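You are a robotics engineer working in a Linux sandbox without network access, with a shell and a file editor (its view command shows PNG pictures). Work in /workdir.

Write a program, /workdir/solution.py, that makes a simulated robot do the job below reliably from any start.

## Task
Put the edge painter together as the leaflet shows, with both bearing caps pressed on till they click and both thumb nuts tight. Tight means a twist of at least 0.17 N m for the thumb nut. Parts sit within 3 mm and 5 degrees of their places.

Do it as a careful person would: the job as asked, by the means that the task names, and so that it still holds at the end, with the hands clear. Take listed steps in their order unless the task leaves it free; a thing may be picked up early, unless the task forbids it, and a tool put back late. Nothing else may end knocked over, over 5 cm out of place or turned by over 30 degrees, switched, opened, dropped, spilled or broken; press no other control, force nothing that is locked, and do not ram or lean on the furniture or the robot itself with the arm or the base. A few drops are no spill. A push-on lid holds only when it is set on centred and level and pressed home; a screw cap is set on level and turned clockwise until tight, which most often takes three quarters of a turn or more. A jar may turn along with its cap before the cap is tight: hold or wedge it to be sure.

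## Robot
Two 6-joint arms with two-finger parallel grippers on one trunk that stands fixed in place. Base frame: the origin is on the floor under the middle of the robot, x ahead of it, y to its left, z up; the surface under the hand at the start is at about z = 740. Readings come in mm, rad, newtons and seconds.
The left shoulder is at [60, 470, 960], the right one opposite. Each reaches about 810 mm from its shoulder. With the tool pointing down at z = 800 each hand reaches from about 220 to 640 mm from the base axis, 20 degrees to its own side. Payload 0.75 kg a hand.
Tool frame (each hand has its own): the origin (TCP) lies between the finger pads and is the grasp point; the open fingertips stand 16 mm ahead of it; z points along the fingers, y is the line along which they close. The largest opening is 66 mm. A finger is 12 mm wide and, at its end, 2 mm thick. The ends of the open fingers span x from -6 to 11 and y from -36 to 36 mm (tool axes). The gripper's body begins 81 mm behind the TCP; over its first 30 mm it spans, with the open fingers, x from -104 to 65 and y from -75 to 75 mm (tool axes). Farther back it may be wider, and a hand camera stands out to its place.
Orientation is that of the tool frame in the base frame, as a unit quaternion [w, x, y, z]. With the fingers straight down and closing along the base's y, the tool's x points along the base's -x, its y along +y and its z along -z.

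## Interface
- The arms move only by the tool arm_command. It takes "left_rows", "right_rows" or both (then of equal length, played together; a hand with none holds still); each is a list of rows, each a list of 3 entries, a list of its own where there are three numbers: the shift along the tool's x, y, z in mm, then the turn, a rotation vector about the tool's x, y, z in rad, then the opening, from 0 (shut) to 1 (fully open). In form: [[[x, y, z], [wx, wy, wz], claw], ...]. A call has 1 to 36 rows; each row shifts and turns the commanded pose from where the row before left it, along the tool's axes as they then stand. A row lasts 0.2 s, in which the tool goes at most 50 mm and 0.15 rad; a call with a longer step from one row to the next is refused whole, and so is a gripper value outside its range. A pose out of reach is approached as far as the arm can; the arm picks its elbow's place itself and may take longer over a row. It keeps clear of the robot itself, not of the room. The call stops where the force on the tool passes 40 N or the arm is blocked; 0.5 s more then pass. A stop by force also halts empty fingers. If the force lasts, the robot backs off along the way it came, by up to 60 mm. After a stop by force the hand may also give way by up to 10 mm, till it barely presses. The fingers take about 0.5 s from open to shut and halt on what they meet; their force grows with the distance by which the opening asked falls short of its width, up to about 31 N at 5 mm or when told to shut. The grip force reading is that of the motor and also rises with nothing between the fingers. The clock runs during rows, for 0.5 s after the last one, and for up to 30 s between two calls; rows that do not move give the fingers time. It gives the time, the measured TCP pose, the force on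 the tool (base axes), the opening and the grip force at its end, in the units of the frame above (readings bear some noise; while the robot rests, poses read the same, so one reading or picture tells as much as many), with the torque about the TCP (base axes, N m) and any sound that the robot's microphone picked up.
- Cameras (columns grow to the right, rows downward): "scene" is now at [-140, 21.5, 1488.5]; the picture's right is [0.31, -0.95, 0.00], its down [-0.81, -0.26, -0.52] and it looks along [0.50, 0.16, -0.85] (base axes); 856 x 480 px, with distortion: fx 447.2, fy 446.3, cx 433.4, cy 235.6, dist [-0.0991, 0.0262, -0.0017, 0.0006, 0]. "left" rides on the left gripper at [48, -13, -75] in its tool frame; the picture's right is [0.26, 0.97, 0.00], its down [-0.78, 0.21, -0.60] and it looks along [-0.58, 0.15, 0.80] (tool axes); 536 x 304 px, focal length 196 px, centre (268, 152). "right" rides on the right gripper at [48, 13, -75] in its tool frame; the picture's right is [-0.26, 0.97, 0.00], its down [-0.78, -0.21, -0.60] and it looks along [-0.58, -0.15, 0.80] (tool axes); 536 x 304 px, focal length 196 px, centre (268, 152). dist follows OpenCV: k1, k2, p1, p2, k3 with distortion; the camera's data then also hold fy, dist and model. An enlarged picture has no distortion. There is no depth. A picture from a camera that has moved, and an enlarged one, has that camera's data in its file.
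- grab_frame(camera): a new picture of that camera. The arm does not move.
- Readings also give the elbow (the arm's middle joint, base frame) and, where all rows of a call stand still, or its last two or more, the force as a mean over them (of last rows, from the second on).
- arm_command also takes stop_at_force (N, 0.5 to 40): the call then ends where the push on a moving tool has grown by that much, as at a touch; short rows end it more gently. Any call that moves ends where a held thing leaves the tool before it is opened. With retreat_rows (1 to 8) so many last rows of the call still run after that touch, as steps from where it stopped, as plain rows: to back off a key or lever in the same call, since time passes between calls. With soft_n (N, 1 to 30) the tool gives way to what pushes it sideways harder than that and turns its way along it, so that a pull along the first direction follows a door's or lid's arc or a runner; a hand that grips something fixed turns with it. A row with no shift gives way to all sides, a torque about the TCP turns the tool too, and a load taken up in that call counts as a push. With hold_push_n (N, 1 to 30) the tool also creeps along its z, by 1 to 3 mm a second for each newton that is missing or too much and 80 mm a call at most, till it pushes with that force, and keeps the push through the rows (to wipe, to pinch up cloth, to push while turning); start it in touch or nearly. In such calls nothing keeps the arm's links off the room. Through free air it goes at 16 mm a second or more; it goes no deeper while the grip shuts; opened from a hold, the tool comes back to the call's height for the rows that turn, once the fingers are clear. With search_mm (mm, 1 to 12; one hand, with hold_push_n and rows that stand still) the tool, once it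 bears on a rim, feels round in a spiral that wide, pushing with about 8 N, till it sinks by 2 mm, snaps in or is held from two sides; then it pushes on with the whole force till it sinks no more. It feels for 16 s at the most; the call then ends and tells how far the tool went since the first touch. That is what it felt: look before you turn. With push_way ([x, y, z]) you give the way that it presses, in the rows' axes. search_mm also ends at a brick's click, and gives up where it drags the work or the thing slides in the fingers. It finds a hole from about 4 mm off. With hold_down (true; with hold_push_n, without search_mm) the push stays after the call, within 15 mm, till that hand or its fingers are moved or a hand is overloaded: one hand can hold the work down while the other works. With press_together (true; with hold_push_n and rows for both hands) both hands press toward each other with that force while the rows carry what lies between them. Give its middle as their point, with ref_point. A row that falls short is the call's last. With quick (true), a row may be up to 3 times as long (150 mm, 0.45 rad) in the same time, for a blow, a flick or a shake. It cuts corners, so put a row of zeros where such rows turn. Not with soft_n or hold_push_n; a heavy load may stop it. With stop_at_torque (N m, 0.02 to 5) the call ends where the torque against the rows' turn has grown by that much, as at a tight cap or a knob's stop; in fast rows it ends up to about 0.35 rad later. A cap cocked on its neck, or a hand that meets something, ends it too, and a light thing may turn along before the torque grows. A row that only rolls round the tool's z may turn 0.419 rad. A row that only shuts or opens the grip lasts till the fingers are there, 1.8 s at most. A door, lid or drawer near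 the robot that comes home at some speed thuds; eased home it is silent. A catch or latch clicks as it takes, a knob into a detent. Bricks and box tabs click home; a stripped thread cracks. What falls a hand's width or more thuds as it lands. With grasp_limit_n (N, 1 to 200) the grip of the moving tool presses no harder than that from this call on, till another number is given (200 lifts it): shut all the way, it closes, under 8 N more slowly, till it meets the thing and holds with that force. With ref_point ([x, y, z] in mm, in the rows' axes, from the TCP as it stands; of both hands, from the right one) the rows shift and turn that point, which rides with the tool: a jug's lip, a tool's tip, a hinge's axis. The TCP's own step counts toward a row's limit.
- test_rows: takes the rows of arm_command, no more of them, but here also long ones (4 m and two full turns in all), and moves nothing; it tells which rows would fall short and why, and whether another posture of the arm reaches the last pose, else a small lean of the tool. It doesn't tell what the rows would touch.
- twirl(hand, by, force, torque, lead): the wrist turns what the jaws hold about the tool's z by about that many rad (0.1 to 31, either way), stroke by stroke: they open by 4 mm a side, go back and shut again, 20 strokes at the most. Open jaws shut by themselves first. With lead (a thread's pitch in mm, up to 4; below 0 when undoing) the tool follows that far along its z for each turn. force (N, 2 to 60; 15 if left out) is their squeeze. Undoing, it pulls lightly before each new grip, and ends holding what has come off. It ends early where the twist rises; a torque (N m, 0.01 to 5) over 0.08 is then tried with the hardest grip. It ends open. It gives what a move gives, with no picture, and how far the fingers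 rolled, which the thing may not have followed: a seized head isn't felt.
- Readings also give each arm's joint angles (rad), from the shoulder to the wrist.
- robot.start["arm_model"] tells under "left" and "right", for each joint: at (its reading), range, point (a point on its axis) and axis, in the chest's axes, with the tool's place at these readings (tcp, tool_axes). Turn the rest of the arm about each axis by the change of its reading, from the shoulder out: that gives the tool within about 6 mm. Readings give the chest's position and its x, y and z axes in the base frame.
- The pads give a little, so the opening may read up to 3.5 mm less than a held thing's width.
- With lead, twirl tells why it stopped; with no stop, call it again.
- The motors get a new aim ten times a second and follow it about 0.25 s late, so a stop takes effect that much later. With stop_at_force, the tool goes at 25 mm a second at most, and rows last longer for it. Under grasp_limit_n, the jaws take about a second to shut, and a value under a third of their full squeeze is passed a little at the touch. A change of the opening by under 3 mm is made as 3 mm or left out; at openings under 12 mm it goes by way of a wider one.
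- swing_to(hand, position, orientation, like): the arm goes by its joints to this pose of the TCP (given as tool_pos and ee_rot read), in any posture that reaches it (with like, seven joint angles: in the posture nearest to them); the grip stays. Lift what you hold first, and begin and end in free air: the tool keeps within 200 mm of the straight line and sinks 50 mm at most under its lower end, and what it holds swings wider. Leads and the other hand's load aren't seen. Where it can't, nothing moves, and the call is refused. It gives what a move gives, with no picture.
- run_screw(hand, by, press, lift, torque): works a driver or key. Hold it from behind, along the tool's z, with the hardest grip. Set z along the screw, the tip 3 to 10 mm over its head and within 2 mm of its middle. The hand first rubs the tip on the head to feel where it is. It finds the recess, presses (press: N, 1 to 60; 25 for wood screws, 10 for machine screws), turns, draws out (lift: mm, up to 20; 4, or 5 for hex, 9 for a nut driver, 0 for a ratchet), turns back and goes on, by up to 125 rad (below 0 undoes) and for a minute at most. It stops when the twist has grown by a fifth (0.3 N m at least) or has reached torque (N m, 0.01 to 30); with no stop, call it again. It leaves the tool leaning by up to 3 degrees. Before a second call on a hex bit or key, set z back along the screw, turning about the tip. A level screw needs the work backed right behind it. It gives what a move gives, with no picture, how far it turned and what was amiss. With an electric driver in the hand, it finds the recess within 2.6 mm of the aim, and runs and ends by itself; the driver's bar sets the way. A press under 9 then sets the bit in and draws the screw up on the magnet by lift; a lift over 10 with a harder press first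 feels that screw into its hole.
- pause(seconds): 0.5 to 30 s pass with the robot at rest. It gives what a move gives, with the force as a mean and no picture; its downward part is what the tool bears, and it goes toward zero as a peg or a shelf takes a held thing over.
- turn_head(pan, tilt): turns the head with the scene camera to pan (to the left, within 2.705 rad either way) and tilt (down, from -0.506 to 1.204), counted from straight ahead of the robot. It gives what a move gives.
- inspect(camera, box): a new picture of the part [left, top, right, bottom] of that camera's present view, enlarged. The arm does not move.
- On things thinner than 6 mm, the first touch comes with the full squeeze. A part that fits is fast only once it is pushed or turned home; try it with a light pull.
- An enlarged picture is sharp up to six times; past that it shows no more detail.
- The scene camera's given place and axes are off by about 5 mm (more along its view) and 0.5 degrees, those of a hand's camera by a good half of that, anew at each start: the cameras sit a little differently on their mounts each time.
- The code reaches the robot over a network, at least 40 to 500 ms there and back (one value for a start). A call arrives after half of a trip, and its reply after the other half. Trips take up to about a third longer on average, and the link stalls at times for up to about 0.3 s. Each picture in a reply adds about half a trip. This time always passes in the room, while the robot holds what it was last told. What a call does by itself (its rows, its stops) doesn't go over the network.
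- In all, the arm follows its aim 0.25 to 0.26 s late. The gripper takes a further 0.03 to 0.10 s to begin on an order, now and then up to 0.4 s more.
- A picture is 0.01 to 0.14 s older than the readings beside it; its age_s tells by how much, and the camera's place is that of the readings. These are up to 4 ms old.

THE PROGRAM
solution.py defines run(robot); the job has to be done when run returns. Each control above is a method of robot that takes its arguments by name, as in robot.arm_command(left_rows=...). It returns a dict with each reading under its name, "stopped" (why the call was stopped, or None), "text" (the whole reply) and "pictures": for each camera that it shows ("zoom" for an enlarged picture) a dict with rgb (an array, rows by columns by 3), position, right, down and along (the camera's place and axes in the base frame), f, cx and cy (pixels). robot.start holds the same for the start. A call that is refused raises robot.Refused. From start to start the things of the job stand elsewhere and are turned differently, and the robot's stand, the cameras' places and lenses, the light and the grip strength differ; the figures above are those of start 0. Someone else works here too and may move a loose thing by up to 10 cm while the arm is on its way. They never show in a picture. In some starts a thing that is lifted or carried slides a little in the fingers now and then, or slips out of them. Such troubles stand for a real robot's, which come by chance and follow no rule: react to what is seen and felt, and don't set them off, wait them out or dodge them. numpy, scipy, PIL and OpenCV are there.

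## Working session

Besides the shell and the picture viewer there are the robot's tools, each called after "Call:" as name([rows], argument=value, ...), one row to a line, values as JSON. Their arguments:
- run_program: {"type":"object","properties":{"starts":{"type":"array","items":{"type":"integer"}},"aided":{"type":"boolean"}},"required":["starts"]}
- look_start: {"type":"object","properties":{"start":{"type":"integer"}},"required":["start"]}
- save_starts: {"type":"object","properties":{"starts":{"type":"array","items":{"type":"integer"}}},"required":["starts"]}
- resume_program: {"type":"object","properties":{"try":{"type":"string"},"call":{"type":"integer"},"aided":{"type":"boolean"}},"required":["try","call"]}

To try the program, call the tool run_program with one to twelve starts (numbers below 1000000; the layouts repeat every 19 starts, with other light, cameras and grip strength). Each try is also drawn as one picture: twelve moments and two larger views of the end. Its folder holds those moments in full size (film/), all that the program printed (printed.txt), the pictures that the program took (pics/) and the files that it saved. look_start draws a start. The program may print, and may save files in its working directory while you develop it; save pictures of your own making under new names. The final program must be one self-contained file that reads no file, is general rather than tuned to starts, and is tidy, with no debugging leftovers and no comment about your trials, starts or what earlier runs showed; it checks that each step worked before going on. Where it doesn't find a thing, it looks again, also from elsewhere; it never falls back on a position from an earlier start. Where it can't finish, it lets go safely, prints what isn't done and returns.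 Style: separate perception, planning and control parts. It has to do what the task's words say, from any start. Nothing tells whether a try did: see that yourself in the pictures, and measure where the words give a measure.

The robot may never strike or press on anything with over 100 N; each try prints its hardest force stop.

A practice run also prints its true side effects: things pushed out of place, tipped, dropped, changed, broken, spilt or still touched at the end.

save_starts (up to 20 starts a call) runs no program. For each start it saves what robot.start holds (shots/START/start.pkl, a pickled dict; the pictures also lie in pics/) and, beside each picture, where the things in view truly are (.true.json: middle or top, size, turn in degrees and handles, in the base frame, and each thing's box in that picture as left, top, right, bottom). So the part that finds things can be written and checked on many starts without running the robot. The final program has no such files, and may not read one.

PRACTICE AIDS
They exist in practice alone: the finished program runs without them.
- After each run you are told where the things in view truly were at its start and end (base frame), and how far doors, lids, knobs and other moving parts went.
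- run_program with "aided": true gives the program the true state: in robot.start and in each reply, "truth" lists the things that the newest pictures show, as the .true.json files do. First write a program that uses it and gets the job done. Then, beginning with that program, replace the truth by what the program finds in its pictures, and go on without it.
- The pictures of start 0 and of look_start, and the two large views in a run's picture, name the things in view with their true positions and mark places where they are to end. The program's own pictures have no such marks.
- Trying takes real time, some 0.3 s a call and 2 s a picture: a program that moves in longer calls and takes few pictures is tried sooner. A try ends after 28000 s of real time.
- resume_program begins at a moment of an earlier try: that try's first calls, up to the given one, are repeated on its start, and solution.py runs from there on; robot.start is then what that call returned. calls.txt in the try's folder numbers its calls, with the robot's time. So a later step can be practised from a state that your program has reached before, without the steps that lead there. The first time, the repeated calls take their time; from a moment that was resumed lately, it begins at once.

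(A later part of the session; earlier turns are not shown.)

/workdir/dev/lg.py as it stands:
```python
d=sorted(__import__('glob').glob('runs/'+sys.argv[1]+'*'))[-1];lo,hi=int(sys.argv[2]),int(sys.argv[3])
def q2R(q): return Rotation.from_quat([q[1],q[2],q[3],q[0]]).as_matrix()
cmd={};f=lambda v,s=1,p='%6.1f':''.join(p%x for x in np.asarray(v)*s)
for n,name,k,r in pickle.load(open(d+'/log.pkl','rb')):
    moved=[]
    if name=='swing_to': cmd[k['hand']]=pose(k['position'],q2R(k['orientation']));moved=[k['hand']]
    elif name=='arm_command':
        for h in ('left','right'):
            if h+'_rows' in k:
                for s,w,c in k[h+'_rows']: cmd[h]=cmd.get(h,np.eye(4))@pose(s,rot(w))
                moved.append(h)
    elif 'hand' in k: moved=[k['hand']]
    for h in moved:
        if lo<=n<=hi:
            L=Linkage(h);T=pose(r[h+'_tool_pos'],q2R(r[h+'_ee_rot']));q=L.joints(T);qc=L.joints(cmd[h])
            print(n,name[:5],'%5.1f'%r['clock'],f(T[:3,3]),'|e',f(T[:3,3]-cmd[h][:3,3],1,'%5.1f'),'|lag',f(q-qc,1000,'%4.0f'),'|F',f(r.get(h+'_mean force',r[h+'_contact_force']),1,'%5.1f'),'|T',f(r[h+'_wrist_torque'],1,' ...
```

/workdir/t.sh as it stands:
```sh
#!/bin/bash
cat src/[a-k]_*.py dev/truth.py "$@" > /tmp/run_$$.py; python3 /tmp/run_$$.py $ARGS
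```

Call:
run_program(starts=[1], aided=true)

```text
start 1: the program ran to its end; ended at 131 s after 97 calls; force stops 0; side effects: none; picture: runs/014_start1/film.png
truly, at the start (base frame, mm): edge painter frame middle [400.0, 95.0, 772.0], turned 173.0 degrees; paint trough middle [498.0, 245.0, 751.0], turned 34.0 degrees; paint roller middle [402.0, 231.0, 764.0], turned -66.0 degrees; paint wiper middle [227.0, 136.0, 751.0], turned -139.0 degrees; guide deck middle [427.0, -96.0, 748.0], turned 54.0 degrees; bearing cap middle [495.0, 179.0, 745.0], turned -14.0 degrees; bearing cap middle [413.0, 336.0, 745.0], turned -74.0 degrees; thumb nut middle [296.0, 241.0, 747.0], turned -138.0 degrees; thumb nut middle [246.0, -114.0, 747.0], turned 77.0 degrees; roller cradle middle [402.0, 231.0, 754.0], turned -66.0 degrees; oval turn lock middle [395.0, 445.0, 749.0], turned -90.0 degrees; name card frame middle [480.0, 450.0, 744.0], turned -90.0 degrees; case lid middle [390.0, -300.0, 767.0], turned 0.0 degrees; knurled handle nut middle [320.0, 460.0, 748.0], turned -90.0 degrees; edge painter leaflet middle [666.0, 52.0, 873.0], turned -89.0 degrees; knurled handle nut middle [265.0, 460.0, 748.0], turned -90.0 degrees
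truly, at the end (base frame, mm): edge painter frame middle [371.0, 83.0, 772.0], turned 148.0 degrees; paint trough middle [498.0, 245.0, 751.0], turned 34.0 degrees; paint roller middle [402.0, 231.0, 764.0], turned -66.0 degrees; paint wiper middle [227.0, 136.0, 751.0], turned -139.0 degrees; guide deck middle [427.0, -96.0, 748.0], turned 54.0 degrees; bearing cap middle [495.0, 179.0, 745.0], turned -14.0 degrees; bearing cap middle [413.0, 336.0, 745.0], turned -74.0 degrees; thumb nut middle [296.0, 241.0, 747.0], turned -138.0 degrees; thumb nut middle [246.0, -114.0, 747.0], turned 77.0 degrees; long divider middle [336.0, -540.0, 762.0], turned -90.0 degrees; short divider middle [304.0, -540.0, 762.0], turned -90.0 degrees; short divider middle [272.0, -540.0, 762.0], turned -90.0 degrees; knurled handle nut middle [320.0, 460.0, 748.0], turned -90.0 degrees; knurled handle nut middle [265.0, 460.0, 748.0], turned -90.0 degrees; rivet cap middle [320.0, 521.0, 745.0], turned -90.0 degrees; short divider middle [240.0, -540.0, 762.0], turned -90.0 degrees
.66]
42 pause [1.14, 0.08, 10.94]
43 press 15 [1.6 -0.7 -0.7 | 0.4 -0.3 0.3] [0.27, 1.3, 19.26]
44 press 20 [1.5 -0.6 -0.8 | 0.4 -0.3 0.3] [-0.08, 1.36, 20.02]
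45 pause [-0.95, 1.18, 19.86]
47 look left [0.1 -0.1 0.1 | 0.0 -0.0 -0.0] sup 0.80 n 805 80 78 84 86 - 82 72 - - - - 0.8s
48 press 25 [1.6 -0.7 -0.8 | 0.5 -0.2 0.3] [1.68, -1.23, 27.28]
49 press 10 [1.6 -0.6 -0.5 | 0.5 -0.2 0.3] [-0.12, -0.72, 14.06]
50 pause [-0.2, -1.42, 12.79]
51 press 0 [1.6 -0.5 -0.1 | 0.4 -0.1 0.3] [0.49, -0.78, 0.03]
55 look left [-0.1 0.2 0.1 | 0.0 0.0 0.0] sup 0.78 n 2783 79 75 - 78 81 77 82 - - - - 0.9s
57 line 0.88
62 drag 10 [0.0 -2.6 0.9 | 0.4 0.0 0.4] [-3.95, 7.06, -6.12] [-0.16, -0.02, -0.01] [([401.0, 92.0, 773.0], 173.0, 0)]
64 drag 20 [0.7 -12.5 0.9 | 0.4 -0.0 0.6] [-4.1, 6.91, -6.24] [-0.15, -0.14, 0.04] [([401.0, 82.0, 773.0], 173.0, 0)]
66 drag 30 [2.1 -22.3 0.8 | 0.5 -0.1 0.6] [-4.08, 7.68, -6.02] [-0.15, -0.06, 0.03] [([403.0, 73.0, 773.0], 173.0, 1)]
68 drag 40 [3.2 -32.2 1.0 | 0.4 0.3 0.7] [-4.16, 7.9, -5.48] [-0.18, -0.09, 0.02] [([404.0, 63.0, 773.0], 173.0, 1)]
70 drag 50 [3.9 -41.3 0.9 | 0.4 0.2 0.8] [-3.74, 8.24, -5.24] [-0.11, -0.03, 0.04] [([404.0, 54.0, 773.0], 174.0, 0)]
72 drag 60 [4.3 -51.7 1.1 | 0.6 0.0 0.6] [-3.52, 8.58, -4.37] [-0.12, 0.19, -0.07] [([405.0, 43.0, 773.0], 173.0, 1)]
74 drag 10 [-2.9 4.0 -0.5 | -0.6 -0.6 -0.0] [8.48, -10.29, -1.15] [-0.19, 0.06, 0.02] [([402.0, 47.0, 772.0], 173.0, 0)]
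76 drag 20 [-9.1 11.6 -0.6 | -0.8 -0.7 0.0] [8.25, -9.49, -0.96] [0.01, -0.18, -0.05] [([396.0, 55.0, 772.0], 173.0, 0)]
78 drag 30 [-15.7 19.1 -0.5 | -0.8 -0.4 -0.1] [8.55, -9.01, -1.13] [0.02, 0.21, -0.03] [([389.0, 62.0, 772.0], 173.0, 0)]
80 drag 40 [-22.4 26.4 -0.5 | -0.7 -0.5 0.1] [7.85, -8.28, -1.09] [-0.61, 0.2, -0.1] [([383.0, 70.0, 773.0], 174.0, 0)]
82 drag 50 [-29.7 33.9 -0.5 | -0.7 -0.6 0.9] [8.08, -7.44, -2.02] [-0.48, 0.23, 0.11] [([376.0, 77.0, 773.0], 174.0, 0)]
84 drag 60 [-35.8 40.6 -0.6 | -0.7 -0.6 1.1] [8.34, -8.3, -2.4] [-0.48, 0.03, 0.16] [([370.0, 84.0, 773.0], 175.0, 0)]
86 turn 5 [0.9 1.1 0.0 | 0.2 0.1 -3.3] [0.46, -0.07, -4.54] [-0.25, 0.03, 0.27] [([370.0, 85.0, 773.0], 171.0, 0)]
88 turn 10 [1.3 0.9 0.1 | 0.1 0.1 -7.5] [1.17, -1.33, -2.07] [-0.07, 0.19, 0.43] [([371.0, 84.0, 772.0], 167.0, 0)]
90 turn 20 [1.7 0.3 0.1 | 0.0 0.2 -16.5] [1.0, -2.8, 2.18] [0.41, -0.09, 0.78] [([371.0, 83.0, 772.0], 158.0, 0)]
92 turn 30 [2.1 0.5 0.2 | 0.1 0.1 -27.4] [2.06, -2.05, -3.5] [-0.15, 0.42, 0.37] [([371.0, 83.0, 773.0], 148.0, 0)]
```

```bash
cd /workdir; d=$(ls -d runs/*|tail -1); ARGS="${d:5:3} 28 200" ./t.sh dev/lg.py
```

```text
28 arm_c  49.0  322.7 177.4 787.1 |e  -2.9  0.9 -0.9 |lag    4  -2   8  -1  -3   1 |F  -0.1 -0.3  0.5 |T  -0.03 -0.05 -0.02 |g 5.8 
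31 arm_c  51.2  328.4 174.2 761.3 |e  -6.6  4.4 -4.5 |lag    5   5  11  -2   9   2 |F  -1.7  1.5  1.6 |T   0.07  0.07 -0.04 |g 5.8 
32 arm_c  52.0  328.1 174.5 761.3 |e  -4.7  1.9 -7.9 |lag    5  16   8   2 -10   2 |F  -1.2  0.5 -0.1 |T  -0.03 -0.01  0.02 |g 5.8 
33 arm_c  52.8  327.6 175.0 761.1 |e  -6.4  3.3-11.7 |lag    6  26   7  -0  -6   9 |F   0.7 -0.1 -0.6 |T  -0.03 -0.05  0.02 |g 5.8 
34 arm_c  53.6  327.9 174.8 761.1 |e  -6.0  2.3 -8.0 |lag    7  15   9  -2  -6  10 |F   0.4 -0.8  0.7 |T   0.07  0.07 -0.01 |g 5.8 
35 arm_c  54.5  328.9 175.5 761.4 |e  -6.0  4.7-11.3 |lag    2  24   7   2  -1  -5 |F   0.3 -0.6 -1.2 |T   0.06  0.10  0.01 |g 5.8 
36 arm_c  55.3  328.1 175.8 761.2 |e  -4.4  3.3 -8.2 |lag    4  17   7  -6  -5  11 |F  -0.9  0.3  1.1 |T  -0.07 -0.10 -0.02 |g 5.8 
37 arm_c  56.1  328.6 175.3 761.2 |e  -3.3  1.8 -4.1 |lag    3   6   8   1  -6   0 |F   0.1  0.5  1.4 |T   0.08  0.05  0.00 |g 5.8 
38 arm_c  57.3  327.8 176.9 757.5 |e  -2.7  1.9 -2.1 |lag    2   1   9  -2  -4   1 |F  -3.0  3.0  5.9 |T  -0.02 -0.04 -0.04 |g 5.4 
39 arm_c  58.7  328.2 176.6 757.9 |e  -5.4  4.0 -9.4 |lag    3  21   6  -0   1   6 |F  -1.8  1.6  0.6 |T  -0.04 -0.04 -0.03 |g 5.8 
40 arm_c  60.1  328.6 176.3 758.0 |e  -2.5  1.1 -3.8 |lag    3   9   0  -0   2   5 |F  -0.5  0.5  0.8 |T   0.00  0.01  0.04 |g 5.8 
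41 arm_c  61.4  328.5 176.3 757.6 |e   0.0 -1.7  1.2 |lag    3  -2  -2   0   1   6 |F   0.8 -0.1  8.7 |T   0.00  0.04  0.00 |g 5.4 
43 arm_c  66.4  328.7 176.2 757.3 |e   2.9 -4.6  6.2 |lag    3 -13  -5  -1  -2   7 |F   0.3  1.3 19.3 |T   0.01  0.13 -0.05 |g 5.4 
44 arm_c  67.8  328.6 176.3 757.2 |e   5.4 -7.3 11.4 |lag    3 -25  -7  -1  -3   7 |F  -0.1  1.4 20.0 |T  -0.14 -0.05  0.00 |g 5.4 
48 arm_c  73.2  328.7 176.2 757.1 |e   8.3-10.3 16.5 |lag    3 -36 -12   1  -1   5 |F   1.7 -1.2 27.3 |T  -0.08  0.08  0.00 |g 5.4 
49 arm_c  74.8  328.7 176.3 757.4 |e   0.2 -1.7  1.0 |lag    2  -1  -3   0   0   5 |F  -0.1 -0.7 14.1 |T   0.04  0.11  0.00 |g 5.4 
51 arm_c  80.0  328.7 176.4 757.8 |e  -4.9  3.8 -9.5 |lag    1  22   4   3   0   2 |F   0.5 -0.8  0.0 |T  -0.04 -0.05  0.00 |g 5.8 
52 arm_c  81.6  327.4 176.8 799.1 |e  -7.4  6.8-17.4 |lag    3  39   8  -5   4   4 |F  -1.3  0.5 -2.1 |T  -0.06 -0.08 -0.01 |g 5.8 
53 arm_c  87.1  394.5  92.3 831.3 |e   1.4  0.8 -3.0 |lag   -2   9  -6  -4   2   4 |F   1.2 -0.3  1.3 |T   0.07  0.10 -0.03 |g 66.0 
56 arm_c  89.2  395.0  91.5 786.2 |e  -0.2  0.2 -2.5 |lag   -1  10 -10   2  11   5 |F   0.9 -0.8  1.1 |T   0.10  0.04 -0.01 |g 66.0 
57 arm_c  90.0  394.1  92.0 786.2 |e  -3.2  4.2-12.9 |lag   -1  23   4  -0  -0   1 |F   1.5 -0.3  0.2 |T   0.02  0.01  0.00 |g 66.0 
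58 arm_c  90.9  394.5  91.6 786.1 |e  -3.5  1.8 -7.9 |lag    3  12   7  -2  -4   2 |F  -1.0  1.1  0.0 |T  -0.02  0.00  0.01 |g 66.0 
59 arm_c  92.1  394.4  91.5 783.9 |e  -2.5  0.5 -3.6 |lag    3   7   1   1   3  -1 |F  -0.2  0.9  0.2 |T   0.08  0.03 -0.03 |g 66.0 
60 arm_c  93.3  394.6  92.0 783.7 |e  -2.3  1.0 -3.8 |lag    2   7   1  -0   4  -0 |F  -0.6  0.9  5.2 |T   0.07  0.11  0.00 |g 56.8 
61 arm_c  94.7  394.5  89.4 784.6 |e  -5.5 11.5-14.9 |lag   -6  12  32  -4  -5   1 |F  -4.0  7.1 -6.1 |T  -0.16 -0.02 -0.01 |g 56.8 
63 arm_c  96.2  395.1  79.5 784.6 |e  -4.7 11.7-15.4 |lag   -6  13  32  -5  -6   4 |F  -4.1  6.9 -6.2 |T  -0.15 -0.14  0.04 |g 56.8 
65 arm_c  97.7  396.3  69.7 784.6 |e  -3.4 11.9-15.9 |lag   -7  16  27  -8  -3   5 |F  -4.1  7.7 -6.0 |T  -0.15 -0.06  0.03 |g 56.8 
67 arm_c  99.2  397.3  59.7 784.9 |e  -2.2 12.0-16.1 |lag  -11  20  20  -1   5  -0 |F  -4.2  7.9 -5.5 |T  -0.18 -0.09  0.02 |g 56.8 
69 arm_c 100.7  397.9  50.6 784.9 |e  -1.5 13.0-16.6 |lag  -12  18  23  -2   2  -0 |F  -3.7  8.2 -5.2 |T  -0.11 -0.03  0.04 |g 56.8 
71 arm_c 102.2  398.2  40.2 785.1 |e  -1.0 12.6-16.9 |lag  -11  19  21  -6   3   0 |F  -3.5  8.6 -4.4 |T  -0.12  0.19 -0.07 |g 56.8 
73 arm_c 103.7  395.4  44.3 784.6 |e  -1.2  1.4-17.5 |lag    1  36  -7  -2 -10  -1 |F   8.5-10.3 -1.1 |T  -0.19  0.06  0.02 |g 56.8 
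75 arm_c 105.0  389.3  51.9 784.5 |e  -0.3  2.0-17.0 |lag   -1  34  -3  -1 -15  -3 |F   8.2 -9.5 -1.0 |T   0.01 -0.18 -0.05 |g 56.8 
77 arm_c 106.3  382.8  59.3 784.6 |e   0.2  2.4-16.4 |lag   -4  34  -5   3 -11  -9 |F   8.6 -9.0 -1.1 |T   0.02  0.21 -0.03 |g 56.8 
79 arm_c 107.6  376.1  66.6 784.5 |e   0.5  2.8-15.9 |lag   -4  33  -4   1 -11  -6 |F   7.8 -8.3 -1.1 |T  -0.61  0.20 -0.10 |g 56.8 
81 arm_c 109.0  368.8  74.1 784.4 |e   0.3  3.3-15.4 |lag   -4  31  -0  -2 -14  11 |F   8.1 -7.4 -2.0 |T  -0.48  0.23  0.11 |g 56.8 
83 arm_c 110.3  362.7  80.8 784.3 |e   1.2  3.0-15.0 |lag   -5  33  -4  -1 -12  12 |F   8.3 -8.3 -2.4 |T  -0.48  0.03  0.16 |g 56.8 
85 arm_c 111.6  363.6  81.9 784.3 |e  -4.3  5.4-14.7 |lag    0  28   3  -1   5  27 |F   0.5 -0.1 -4.5 |T  -0.25  0.03  0.27 |g 56.8 
87 arm_c 112.9  364.0  81.7 784.4 |e  -3.9  5.2-14.6 |lag   -1  28   2   1   4  40 |F   1.2 -1.3 -2.1 |T  -0.07  0.19  0.43 |g 56.8 
89 arm_c 114.4  364.4  81.1 784.4 |e  -3.5  4.5-14.6 |lag   -2  29   0   5   4  54 |F   1.0 -2.8  2.2 |T   0.41 -0.09  0.78 |g 56.8 
91 arm_c 115.9  364.9  81.4 784.5 |e  -3.0  4.8-14.5 |lag   -2  28   2   3   1  39 |F   2.1 -2.0 -3.5 |T  -0.15  0.42  0.37 |g 56.8 
93 arm_c 116.8  365.1  81.5 784.6 |e  -5.0  4.4-14.6 |lag    2  27   5  -0   1  -2 |F   1.8 -1.5  1.9 |T  -0.22  0.54 -0.06 |g 56.8 
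94 arm_c 118.0  365.2  81.7 784.7 |e  -4.9  4.6-14.5 |lag    1  25   8   4  -2  -4 |F   0.9 -1.4 -0.3 |T  -0.04 -0.04  0.01 |g 66.0 
95 arm_c 119.8  366.3  82.1 836.2 |e  -5.6  6.9-25.2 |lag    1  45   9  -3   4   1 |F   0.1  1.2 -2.1 |T  -0.10 -0.06  0.01 |g 66.0 
96 arm_c 127.6  390.6 387.21016.5 |e   2.3 -1.3-10.0 |lag    4  30  -0  -2  -3  -3 |F   3.8 -0.9  0.3 |T   0.00 -0.10  0.00 |g 66.0 
97 arm_c 131.0  327.2 467.11052.2 |e   1.2 -1.1 -4.7 |lag    6  17   0  -3   2   2 |F   2.5  0.3 -0.1 |T   0.00 -0.09  0.02 |g 66.0 
```

```bash
cd /workdir && ls -la . src dev && wc -l src/* dev/* && cat mk.sh t.sh
```

```text
.:
total 152
drwxr-xr-x 12 agent agent  4096 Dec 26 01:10 .
drwxr-xr-x 22 root  root   4096 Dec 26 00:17 ..
drwxr-xr-x  2 agent agent  4096 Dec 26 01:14 __pycache__
drwxr-xr-x  2 agent agent  4096 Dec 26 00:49 data
drwxr-xr-x  2 agent agent  4096 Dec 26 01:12 dev
-rw-r--r--  1 agent agent   846 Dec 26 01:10 mj.py
-rwxr-xr-x  1 agent agent   113 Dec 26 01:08 mk.sh
-rw-r--r--  1 agent agent   703 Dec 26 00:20 mont.py
drwxr-xr-x  2 agent agent  4096 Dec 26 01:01 old
drwxr-xr-x  2 agent agent  4096 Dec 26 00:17 pics
-rwxr-xr-x  1 agent agent    62 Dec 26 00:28 r.sh
drwxr-xr-x 32 agent agent  4096 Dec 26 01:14 runs
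drwxr-xr-x 21 agent agent  4096 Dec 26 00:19 shots
-rw-r--r--  1 agent agent 84170 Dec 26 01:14 solution.py
drwxr-xr-x  2 agent agent  4096 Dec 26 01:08 src
drwxr-xr-x  3 agent agent  4096 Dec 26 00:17 start0
-rwxr-xr-x  1 agent agent    96 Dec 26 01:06 t.sh
drwxr-xr-x  2 agent agent  4096 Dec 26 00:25 v

dev:
total 212
drwxr-xr-x  2 agent agent  4096 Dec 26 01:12 .
drwxr-xr-x 12 agent agent  4096 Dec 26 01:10 ..
-rw-r--r--  1 agent agent  2364 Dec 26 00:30 base0.py
-rw-r--r--  1 agent agent  3213 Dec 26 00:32 bundle.py
-rw-r--r--  1 agent agent 16034 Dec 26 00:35 cams5.pkl
-rw-r--r--  1 agent agent 16034 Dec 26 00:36 cams6.pkl
-rw-r--r--  1 agent agent 17934 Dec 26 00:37 cams7.pkl
-rw-r--r--  1 agent agent  8908 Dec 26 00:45 cams8.pkl
-rw-r--r--  1 agent agent  1382 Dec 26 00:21 e1.py
-rw-r--r--  1 agent agent  1868 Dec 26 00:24 e2.py
-rw-r--r--  1 agent agent  2130 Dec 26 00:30 e3.py
-rw-r--r--  1 agent agent  2730 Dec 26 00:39 e4.py
-rw-r--r--  1 agent agent  1141 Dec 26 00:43 e5.py
-rw-r--r--  1 agent agent   615 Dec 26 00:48 e6.py
-rw-r--r--  1 agent agent   641 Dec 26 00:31 grid.py
-rw-r--r--  1 agent agent  2940 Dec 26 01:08 harness.py
-rw-r--r--  1 agent agent  1315 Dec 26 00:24 kin0.py
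-rw-r--r--  1 agent agent  1094 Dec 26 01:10 lg.py
-rw-r--r--  1 agent agent   377 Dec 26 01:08 m1.py
-rw-r--r--  1 agent agent  2303 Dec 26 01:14 m2.py
-rw-r--r--  1 agent agent  2136 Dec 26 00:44 par.pkl
-rw-r--r--  1 agent agent  6847 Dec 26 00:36 parts0.py
-rw-r--r--  1 agent agent  1365 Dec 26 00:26 rect.py
-rw-r--r--  1 agent agent   599 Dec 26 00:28 t1.py
-rw-r--r--  1 agent agent  1078 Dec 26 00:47 t10.py
-rw-r--r--  1 agent agent  1694 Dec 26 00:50 t11.py
-rw-r--r--  1 agent agent  1411 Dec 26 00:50 t12.py
-rw-r--r--  1 agent agent  1364 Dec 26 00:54 t13.py
-rw-r--r--  1 agent agent  1831 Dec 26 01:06 t14.py
-rw-r--r--  1 agent agent  1597 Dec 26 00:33 t2.py
-rw-r--r--  1 agent agent  1344 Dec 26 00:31 t3.py
-rw-r--r--  1 agent agent  1485 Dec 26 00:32 t4.py
-rw-r--r--  1 agent agent   349 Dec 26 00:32 t5.py
-rw-r--r--  1 agent agent  1969 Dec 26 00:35 t6.py
-rw-r--r--  1 agent agent  1240 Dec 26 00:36 t7.py
-rw-r--r--  1 agent agent  1444 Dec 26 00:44 t8.py
-rw-r--r--  1 agent agent  2461 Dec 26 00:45 t9.py
-rw-r--r--  1 agent agent  1028 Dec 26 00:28 tools.py
-rw-r--r--  1 agent agent  7777 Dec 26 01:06 truth.py

src:
total 100
drwxr-xr-x  2 agent agent  4096 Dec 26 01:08 .
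drwxr-xr-x 12 agent agent  4096 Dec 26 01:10 ..
-rw-r--r--  1 agent agent  2380 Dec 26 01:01 a_geom.py
-rw-r--r--  1 agent agent  3191 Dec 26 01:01 b_kin.py
-rw-r--r--  1 agent agent  8257 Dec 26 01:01 c_shape.py
-rw-r--r--  1 agent agent 10033 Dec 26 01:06 d_parts.py
-rw-r--r--  1 agent agent 13425 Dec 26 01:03 e_fit.py
-rw-r--r--  1 agent agent  2433 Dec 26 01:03 f_world.py
-rw-r--r--  1 agent agent  3270 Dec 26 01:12 g_calib.py
-rw-r--r--  1 agent agent  3880 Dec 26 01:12 h_sight.py
-rw-r--r--  1 agent agent  8907 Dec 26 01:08 j_plan.py
-rw-r--r--  1 agent agent  8886 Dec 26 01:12 k_arm.py
-rw-r--r--  1 agent agent  6488 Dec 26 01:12 l_job.py
    86 src/a_geom.py
    57 src/b_kin.py
   148 src/c_shape.py
   207 src/d_parts.py
   233 src/e_fit.py
    52 src/f_world.py
    67 src/g_calib.py
    76 src/h_sight.py
   152 src/j_plan.py
   184 src/k_arm.py
   152 src/l_job.py
    42 dev/base0.py
    60 dev/bundle.py
    25 dev/cams5.pkl
    34 dev/cams6.pkl
    34 dev/cams7.pkl
    57 dev/cams8.pkl
    29 dev/e1.py
    36 dev/e2.py
    40 dev/e3.py
    45 dev/e4.py
    30 dev/e5.py
    14 dev/e6.py
    10 dev/grid.py
    52 dev/harness.py
    20 dev/kin0.py
    16 dev/lg.py
     9 dev/m1.py
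    33 dev/m2.py
     2 dev/par.pkl
   117 dev/parts0.py
    22 dev/rect.py
    10 dev/t1.py
    15 dev/t10.py
    34 dev/t11.py
    16 dev/t12.py
    26 dev/t13.py
    27 dev/t14.py
    28 dev/t2.py
    20 dev/t3.py
    25 dev/t4.py
     6 dev/t5.py
    29 dev/t6.py
    21 dev/t7.py
    21 dev/t8.py
    43 dev/t9.py
    18 dev/tools.py
    15 dev/truth.py
  2495 total
#!/bin/bash
cat src/[a-z]_*.py dev/truth.py dev/harness.py "$@" > solution.py; python3 -m py_compile solution.py
#!/bin/bash
cat src/[a-k]_*.py dev/truth.py "$@" > /tmp/run_$$.py; python3 /tmp/run_$$.py $ARGS
```

```bash
cd /workdir && cat src/a_geom.py src/b_kin.py src/c_shape.py
```

```text
"""Assembles the edge painter with two soft arms that are guided by their hand cameras.

Lengths are in mm and angles in rad; a pose is a 4 x 4 matrix. The file has five parts: geometry,
models of the things, perception, planning and control; the job itself comes last.
"""
import itertools

import cv2
import numpy as np
from scipy.spatial import ConvexHull
from scipy.spatial.transform import Rotation

# ======================================================================== geometry

DEG = np.pi / 180
EX, EY, EZ = np.eye(3)


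def rot(vector):
    """Rotation matrix of a rotation vector."""
    return cv2.Rodrigues(np.asarray(vector, float))[0]


def rotvec(matrix):
    return Rotation.from_matrix(matrix[:3, :3]).as_rotvec()


def pose(position=(0, 0, 0), rotation=None):
    result = np.eye(4)
    result[:3, 3] = position
    if rotation is not None:
        result[:3, :3] = rotation
    return result


def turn(axis, angle):
    return pose(rotation=rot(axis * angle))


def shift(x=0.0, y=0.0, z=0.0):
    return pose((x, y, z))


def inv(p):
    return pose(-p[:3, :3].T @ p[:3, 3], p[:3, :3].T)


def apply(p, points):
    """The points as seen from outside the pose, or from outside each of many poses."""
    return np.asarray(points, float) @ np.swapaxes(p[..., :3, :3], -1, -2) + (p[..., None, :3, 3] if p.ndim > 2 else p[:3, 3])


def nudged(p, step):
    """The pose shifted by step[:3] and turned about its own origin by step[3:], in outer axes."""
    return pose(p[:3, 3] + step[:3], rot(step[3:]) @ p[:3, :3])


def offset(p, reference):
    """The step for which nudged(reference, step) is p."""
    return np.r_[p[:3, 3] - reference[:3, 3], rotvec(p[:3, :3] @ reference[:3, :3].T)]


def spread(shifts, degrees, axes=np.eye(4)):
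    """Covariance of a step, from its standard deviations along and about the axes of a pose."""
    both = np.kron(np.eye(2), axes[:3, :3])
    return both @ np.diag(np.r_[shifts * np.ones(3), degrees * np.full(3, DEG)] ** 2) @ both.T


def unit(v):
    return v / np.maximum(np.linalg.norm(v, axis=-1, keepdims=True), 1e-9)


def norm(v):
    return float(np.linalg.norm(v))


def heading(v):
    return float(np.arctan2(v[1], v[0]))


def angle_between(a, b):
    return float(np.arccos(np.clip(unit(a) @ unit(b), -1, 1)))


def corners(low, high):
    return np.array(list(itertools.product(*zip(low, high))), float)


class Linkage:
    """Kinematics of one arm. Its joints: base yaw, shoulder, elbow, forearm roll, wrist pitch, tool roll."""
    UPPER, CRANK, FORE, HAND = np.hypot(300, 60), np.arctan2(60, 300), 300.0, 200.0
    LOW = np.array([-2.9, -1.7, 0.5, -1.9, 0.2, -2.98])
    HIGH = np.array([2.9, 1.17, 2.9, 1.9, 2.13, 2.98])

    def __init__(self, hand):
        self.side = 1.0 if hand == "left" else -1.0
        self.shoulder = np.array([60.0, 470.0 * self.side, 960.0])

    def _frames(self, q):
        """A point on each joint's axis, the axes, and the pose of the tool."""
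        base = rot(-self.side * q[0] * EZ)
        fore = base @ rot((q[1] + q[2]) * EY)
        rolled = fore @ rot(-self.side * q[3] * EZ)
        tool = rolled @ rot(q[4] * EY) @ rot(-self.side * q[5] * EZ)
        elbow = self.shoulder + self.UPPER * (base @ rot((q[1] + self.CRANK) * EY))[:, 2]
        wrist = elbow + self.FORE * fore[:, 2]
        points = np.array([self.shoulder, self.shoulder, elbow, wrist, wrist, wrist])
        axes = np.array([-self.side * EZ, base[:, 1], base[:, 1], -self.side * fore[:, 2], rolled[:, 1], -self.side * tool[:, 2]])
        return points, axes, pose(wrist + self.HAND * tool[:, 2], tool)

    def tool(self, q):
        return self._frames(q)[2]

    def jacobian(self, q):
        points, axes, tool = self._frames(q)
        return np.hstack([np.cross(axes, tool[:3, 3] - points), axes]).T

    def loads(self, q):
        """Roughly the torque (N m) that gravity puts on each joint."""
        points, axes, tool = self._frames(q)
        middles = (points[1:4] + np.vstack([points[2:4], tool[:3, 3]])) / 2
        torques = np.zeros(6)
        for weight, middle, carriers in zip((7.8, 7.8, 8.8), middles, (2, 3, 5)):
            lever = middle - points
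            torques[:carriers] += 1e-3 * weight * (axes[:, 1] * lever[:, 0] - axes[:, 0] * lever[:, 1])[:carriers]
        return torques

    def joints(self, tools):
        """The joint angles for one or many poses of the tool, with the elbow up; NaN where the arm is too short."""
        x, y, z = np.moveaxis(tools[..., :3, 3] - self.HAND * tools[..., :3, 2] - self.shoulder, -1, 0)
        span, yaw, slope = np.sqrt(x * x + y * y + z * z), np.arctan2(y, x), np.arctan2(np.hypot(x, y), z)
        with np.errstate(invalid="ignore"):
            upper = slope - np.arccos((self.UPPER ** 2 + span ** 2 - self.FORE ** 2) / (2 * self.UPPER * span))
            fore = slope + np.arccos((self.FORE ** 2 + span ** 2 - self.UPPER ** 2) / (2 * self.FORE * span))
        cy, sy, cf, sf = np.cos(yaw), np.sin(yaw), np.cos(fore), np.sin(fore)
        axes = np.array([[cy * cf, sy * cf, -sf], [-sy, cy, 0 * cy], [cy * sf, sy * sf, cf]])
        m = np.moveaxis(axes, (0, 1), (-2, -1)) @ tools[..., :3, :3]
        return np.stack([-self.side * yaw, upper - self.CRANK, fore - upper + self.CRANK,
                         -self.side * np.arctan2(m[..., 1, 2], m[..., 0, 2]), np.arccos(m[..., 2, 2].clip(-1, 1)),
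                         -self.side * np.arctan2(m[..., 2, 1], -m[..., 2, 0])], -1)

    def allows(self, q, margin=0.0):
        return ((q > self.LOW + margin) & (q < self.HIGH - margin)).all(-1)

# ======================================================================== models

class Shape:
    """A rigid thing: sample points on its edges, and convex solids that block the view and the way.

    An edge sample holds its place, its direction, the normals of the two faces that meet there, the
    radius by which it is rounded, a weight and a kind.
    """
    EDGE, BARREL, LINE = 0, 1, 2

    def __init__(self, spacing):
        self.spacing = spacing
        self.samples = np.zeros((0, 15))
        self.solids = []
        self.skin = np.zeros((0, 3))

    def _add(self, points, along, first, second, radius, weight, kind):
        block = np.zeros((len(points), 15))
        for k, column in enumerate((points, along, first, second)):
            block[:, 3 * k:3 * k + 3] = column
        block[:, 12:] = radius, weight, kind
        self.samples = np.vstack([self.samples, block])

    def edge(self, a, b, first, second, radius=0.0, weight=1.0, kind=EDGE, trim=0.6):
        a, b = np.asarray(a, float), np.asarray(b, float)
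        length = norm(b - a)
        count = max(1, round((length - 2 * trim) / self.spacing))
        along = (b - a) / length
        places = trim + (np.arange(count) + 0.5) / count * (length - 2 * trim)
        inward = radius * (np.asarray(first) + second) / (1 + np.dot(first, second)) if kind == self.EDGE else 0
        self._add(a - inward + places[:, None] * along, along, first, second, radius, weight, kind)

    def ring(self, centre, axis, radius, hole=False, weight=1.0, rounding=0.0):
        """The rim of a round face that looks along axis, or of a hole in such a face."""
        count = max(10, round(2 * np.pi * radius / self.spacing))
        u = unit(np.cross(axis, EX if abs(axis[0]) < 0.9 else EY))
        angles = np.arange(count)[:, None] * 2 * np.pi / count
        out = np.cos(angles) * u + np.sin(angles) * np.cross(axis, u)
        side = -out if hole else out
        self._add(centre + radius * out - rounding * (side + axis), np.cross(axis, out), axis, side, rounding, weight, self.EDGE)

    def solid(self, points, shrink=0.15):
        """The hull of the points. It hides things only where they lie deeper behind it than shrink."""
        hull = ConvexHull(points)
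        planes = np.unique(hull.equations.round(5), axis=0)
        self.solids.append(np.column_stack([planes, planes[:, 3] + shrink]))
        pairs = {tuple(sorted(np.delete(face, k))) for face, near, plane in zip(hull.simplices, hull.neighbors, hull.equations)
                 for k in range(3) if not np.allclose(plane, hull.equations[near[k]], atol=1e-4)}
        lines = [np.linspace(a, b, min(2 + int(norm(b - a) / 5), 14)) for a, b in hull.points[sorted(pairs)]]
        self.skin = np.unique(np.vstack([self.skin] + lines).round(2), axis=0)

    def join(self, other, place, edges=True):
        """Takes in another shape that stands at a pose."""
        r, t = place[:3, :3], place[:3, 3]
        if edges:
            s = other.samples
            self.samples = np.vstack([self.samples, np.hstack([apply(place, s[:, :3]), s[:, 3:6] @ r.T, s[:, 6:9] @ r.T,
                                                               s[:, 9:12] @ r.T, s[:, 12:]])])
        for planes in other.solids:
            normals = planes[:, :3] @ r.T
            self.solids.append(np.hstack([normals, planes[:, 3:] - (normals @ t)[:, None]]))
        self.skin = np.vstack([self.skin, apply(place, other.skin)])
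        return self

    def block(self, low, high, shrink=0.15):
        self.solid(corners(low, high), shrink)

    def prism(self, outline, axis, start, end, radius=0.0, weights=(1, 1, 1), corner=0.0):
        """Edges of an outline (anticlockwise about the axis) drawn out from start to end.

        The weights are those of the edges at the start, along the axis and at the end.
        """
        w = np.eye(3)[axis]
        points = np.asarray(outline, float) @ np.eye(3)[[(axis + 1) % 3, (axis + 2) % 3]]
        following = np.roll(points, -1, 0)
        normals = unit(np.cross(following - points, w))
        for k, (a, b, n) in enumerate(zip(points, following, normals)):
            for level, facing, weight in ((start, -w, weights[0]), (end, w, weights[2])):
                if weight and norm(b - a) > 2 * corner + 1.5:
                    self.edge(a + level * w, b + level * w, facing, n, radius, weight, trim=0.6 + 0.7 * max(corner, radius))
            if weights[1] and np.cross(normals[k - 1], n) @ w > 0:
                self.edge(a + start * w, a + end * w, normals[k - 1], n, max(corner, radius), weights[1], trim=0.6 + radius)

    def box(self, low, high, radius=0.0, weights=(1, 1, 1), corner=0.0):
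        outline = [(low[0], low[1]), (high[0], low[1]), (high[0], high[1]), (low[0], high[1])]
        self.prism(outline, 2, low[2], high[2], radius, weights, corner)
        self.block(low, high, 0.15 + 0.45 * max(radius, corner))

    def cylinder(self, start, end, radius, weights=(1, 1, 1), rounding=0.0):
        start, end = np.asarray(start, float), np.asarray(end, float)
        axis = unit(end - start)
        for centre, facing, weight in ((start, -axis, weights[0]), (end, axis, weights[2])):
            if weight:
                self.ring(centre, facing, radius, weight=weight, rounding=rounding)
        if weights[1]:
            for side in (1, -1):
                self.edge(start, end, 0, 0, side * radius, weights[1], self.BARREL, 0.5 + rounding)
        u = unit(np.cross(axis, EX if abs(axis[0]) < 0.9 else EY))
        rim = np.array([rot(axis * k * np.pi / 6) @ u * radius for k in range(12)])
        self.solid(np.vstack([start + rim, end + rim]), 0.1 + 0.4 * rounding)

    def seen_from(self, eye):
        """Places, directions, weights and kinds of the samples that face the eye, and which are outlines."""
        s = self.samples
        points, along, first, second = s[:, 0:3], s[:, 3:6], s[:, 6:9], s[:, 9:12]
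        radius, weight, kind = s[:, 12:13], s[:, 13], s[:, 14]
        sight = unit(eye - points)
        a, b = (first * sight).sum(1), (second * sight).sum(1)
        across = unit(np.cross(along, sight))
        middle = unit(first + second)
        outline = (kind == self.BARREL) | ((kind == self.EDGE) & (np.minimum(a, b) < 0.06))
        sign = np.where((across * middle).sum(1) < 0, -1.0, 1.0)[:, None]
        points = points + radius * np.where(outline[:, None], across * sign, middle)
        facing = (kind != self.EDGE) | (np.maximum(a, b) > 0.1)
        facing &= np.abs((along * sight).sum(1)) < 0.97
        weight = weight * np.where((kind == self.EDGE) & ~outline, 0.6 / (1 + radius[:, 0]) ** 2, 1.0)
        return points[facing], along[facing], weight[facing], kind[facing], outline[facing]

    def _planes(self):
        return np.vstack(self.solids), np.cumsum([0] + [len(s) for s in self.solids[:-1]])

    def distance(self, points):
        """How far the nearest of the points is from the solids at least; below zero if it lies inside."""
        outside = np.maximum(self.skin.min(0) - points, points - self.skin.max(0)).max(1)
        near = points[outside < 12]
        if not len(near):
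            return outside.min()
        planes, starts = self._planes()
        return np.maximum.reduceat(near @ planes[:, :3].T + planes[:, 3], starts, 1).min()

    def clearance(self, other, place):
        """The room between this shape and another that stands at a pose."""
        return min(self.distance(apply(place, other.skin)), other.distance(apply(inv(place), self.skin)))

    def hides(self, points, eye):
        """Whether the solids stand between each point and the eye."""
        hidden = np.zeros(len(points), bool)
        if self.solids and len(points):
            planes, starts = self._planes()
            here = points @ planes[:, :3].T + planes[:, 4]
            there = eye @ planes[:, :3].T + planes[:, 4]
            crossing = here / np.where(np.abs(here - there) < 1e-9, 1e-9, here - there)
            enter = np.where(here > 0, np.where(there > 0, 2.0, crossing), 0.0)
            leave = np.where((here <= 0) & (there > 0), crossing, 1.0)
            hidden = (np.maximum.reduceat(enter, starts, 1) < np.minimum.reduceat(leave, starts, 1)).any(1)
        return hidden
```

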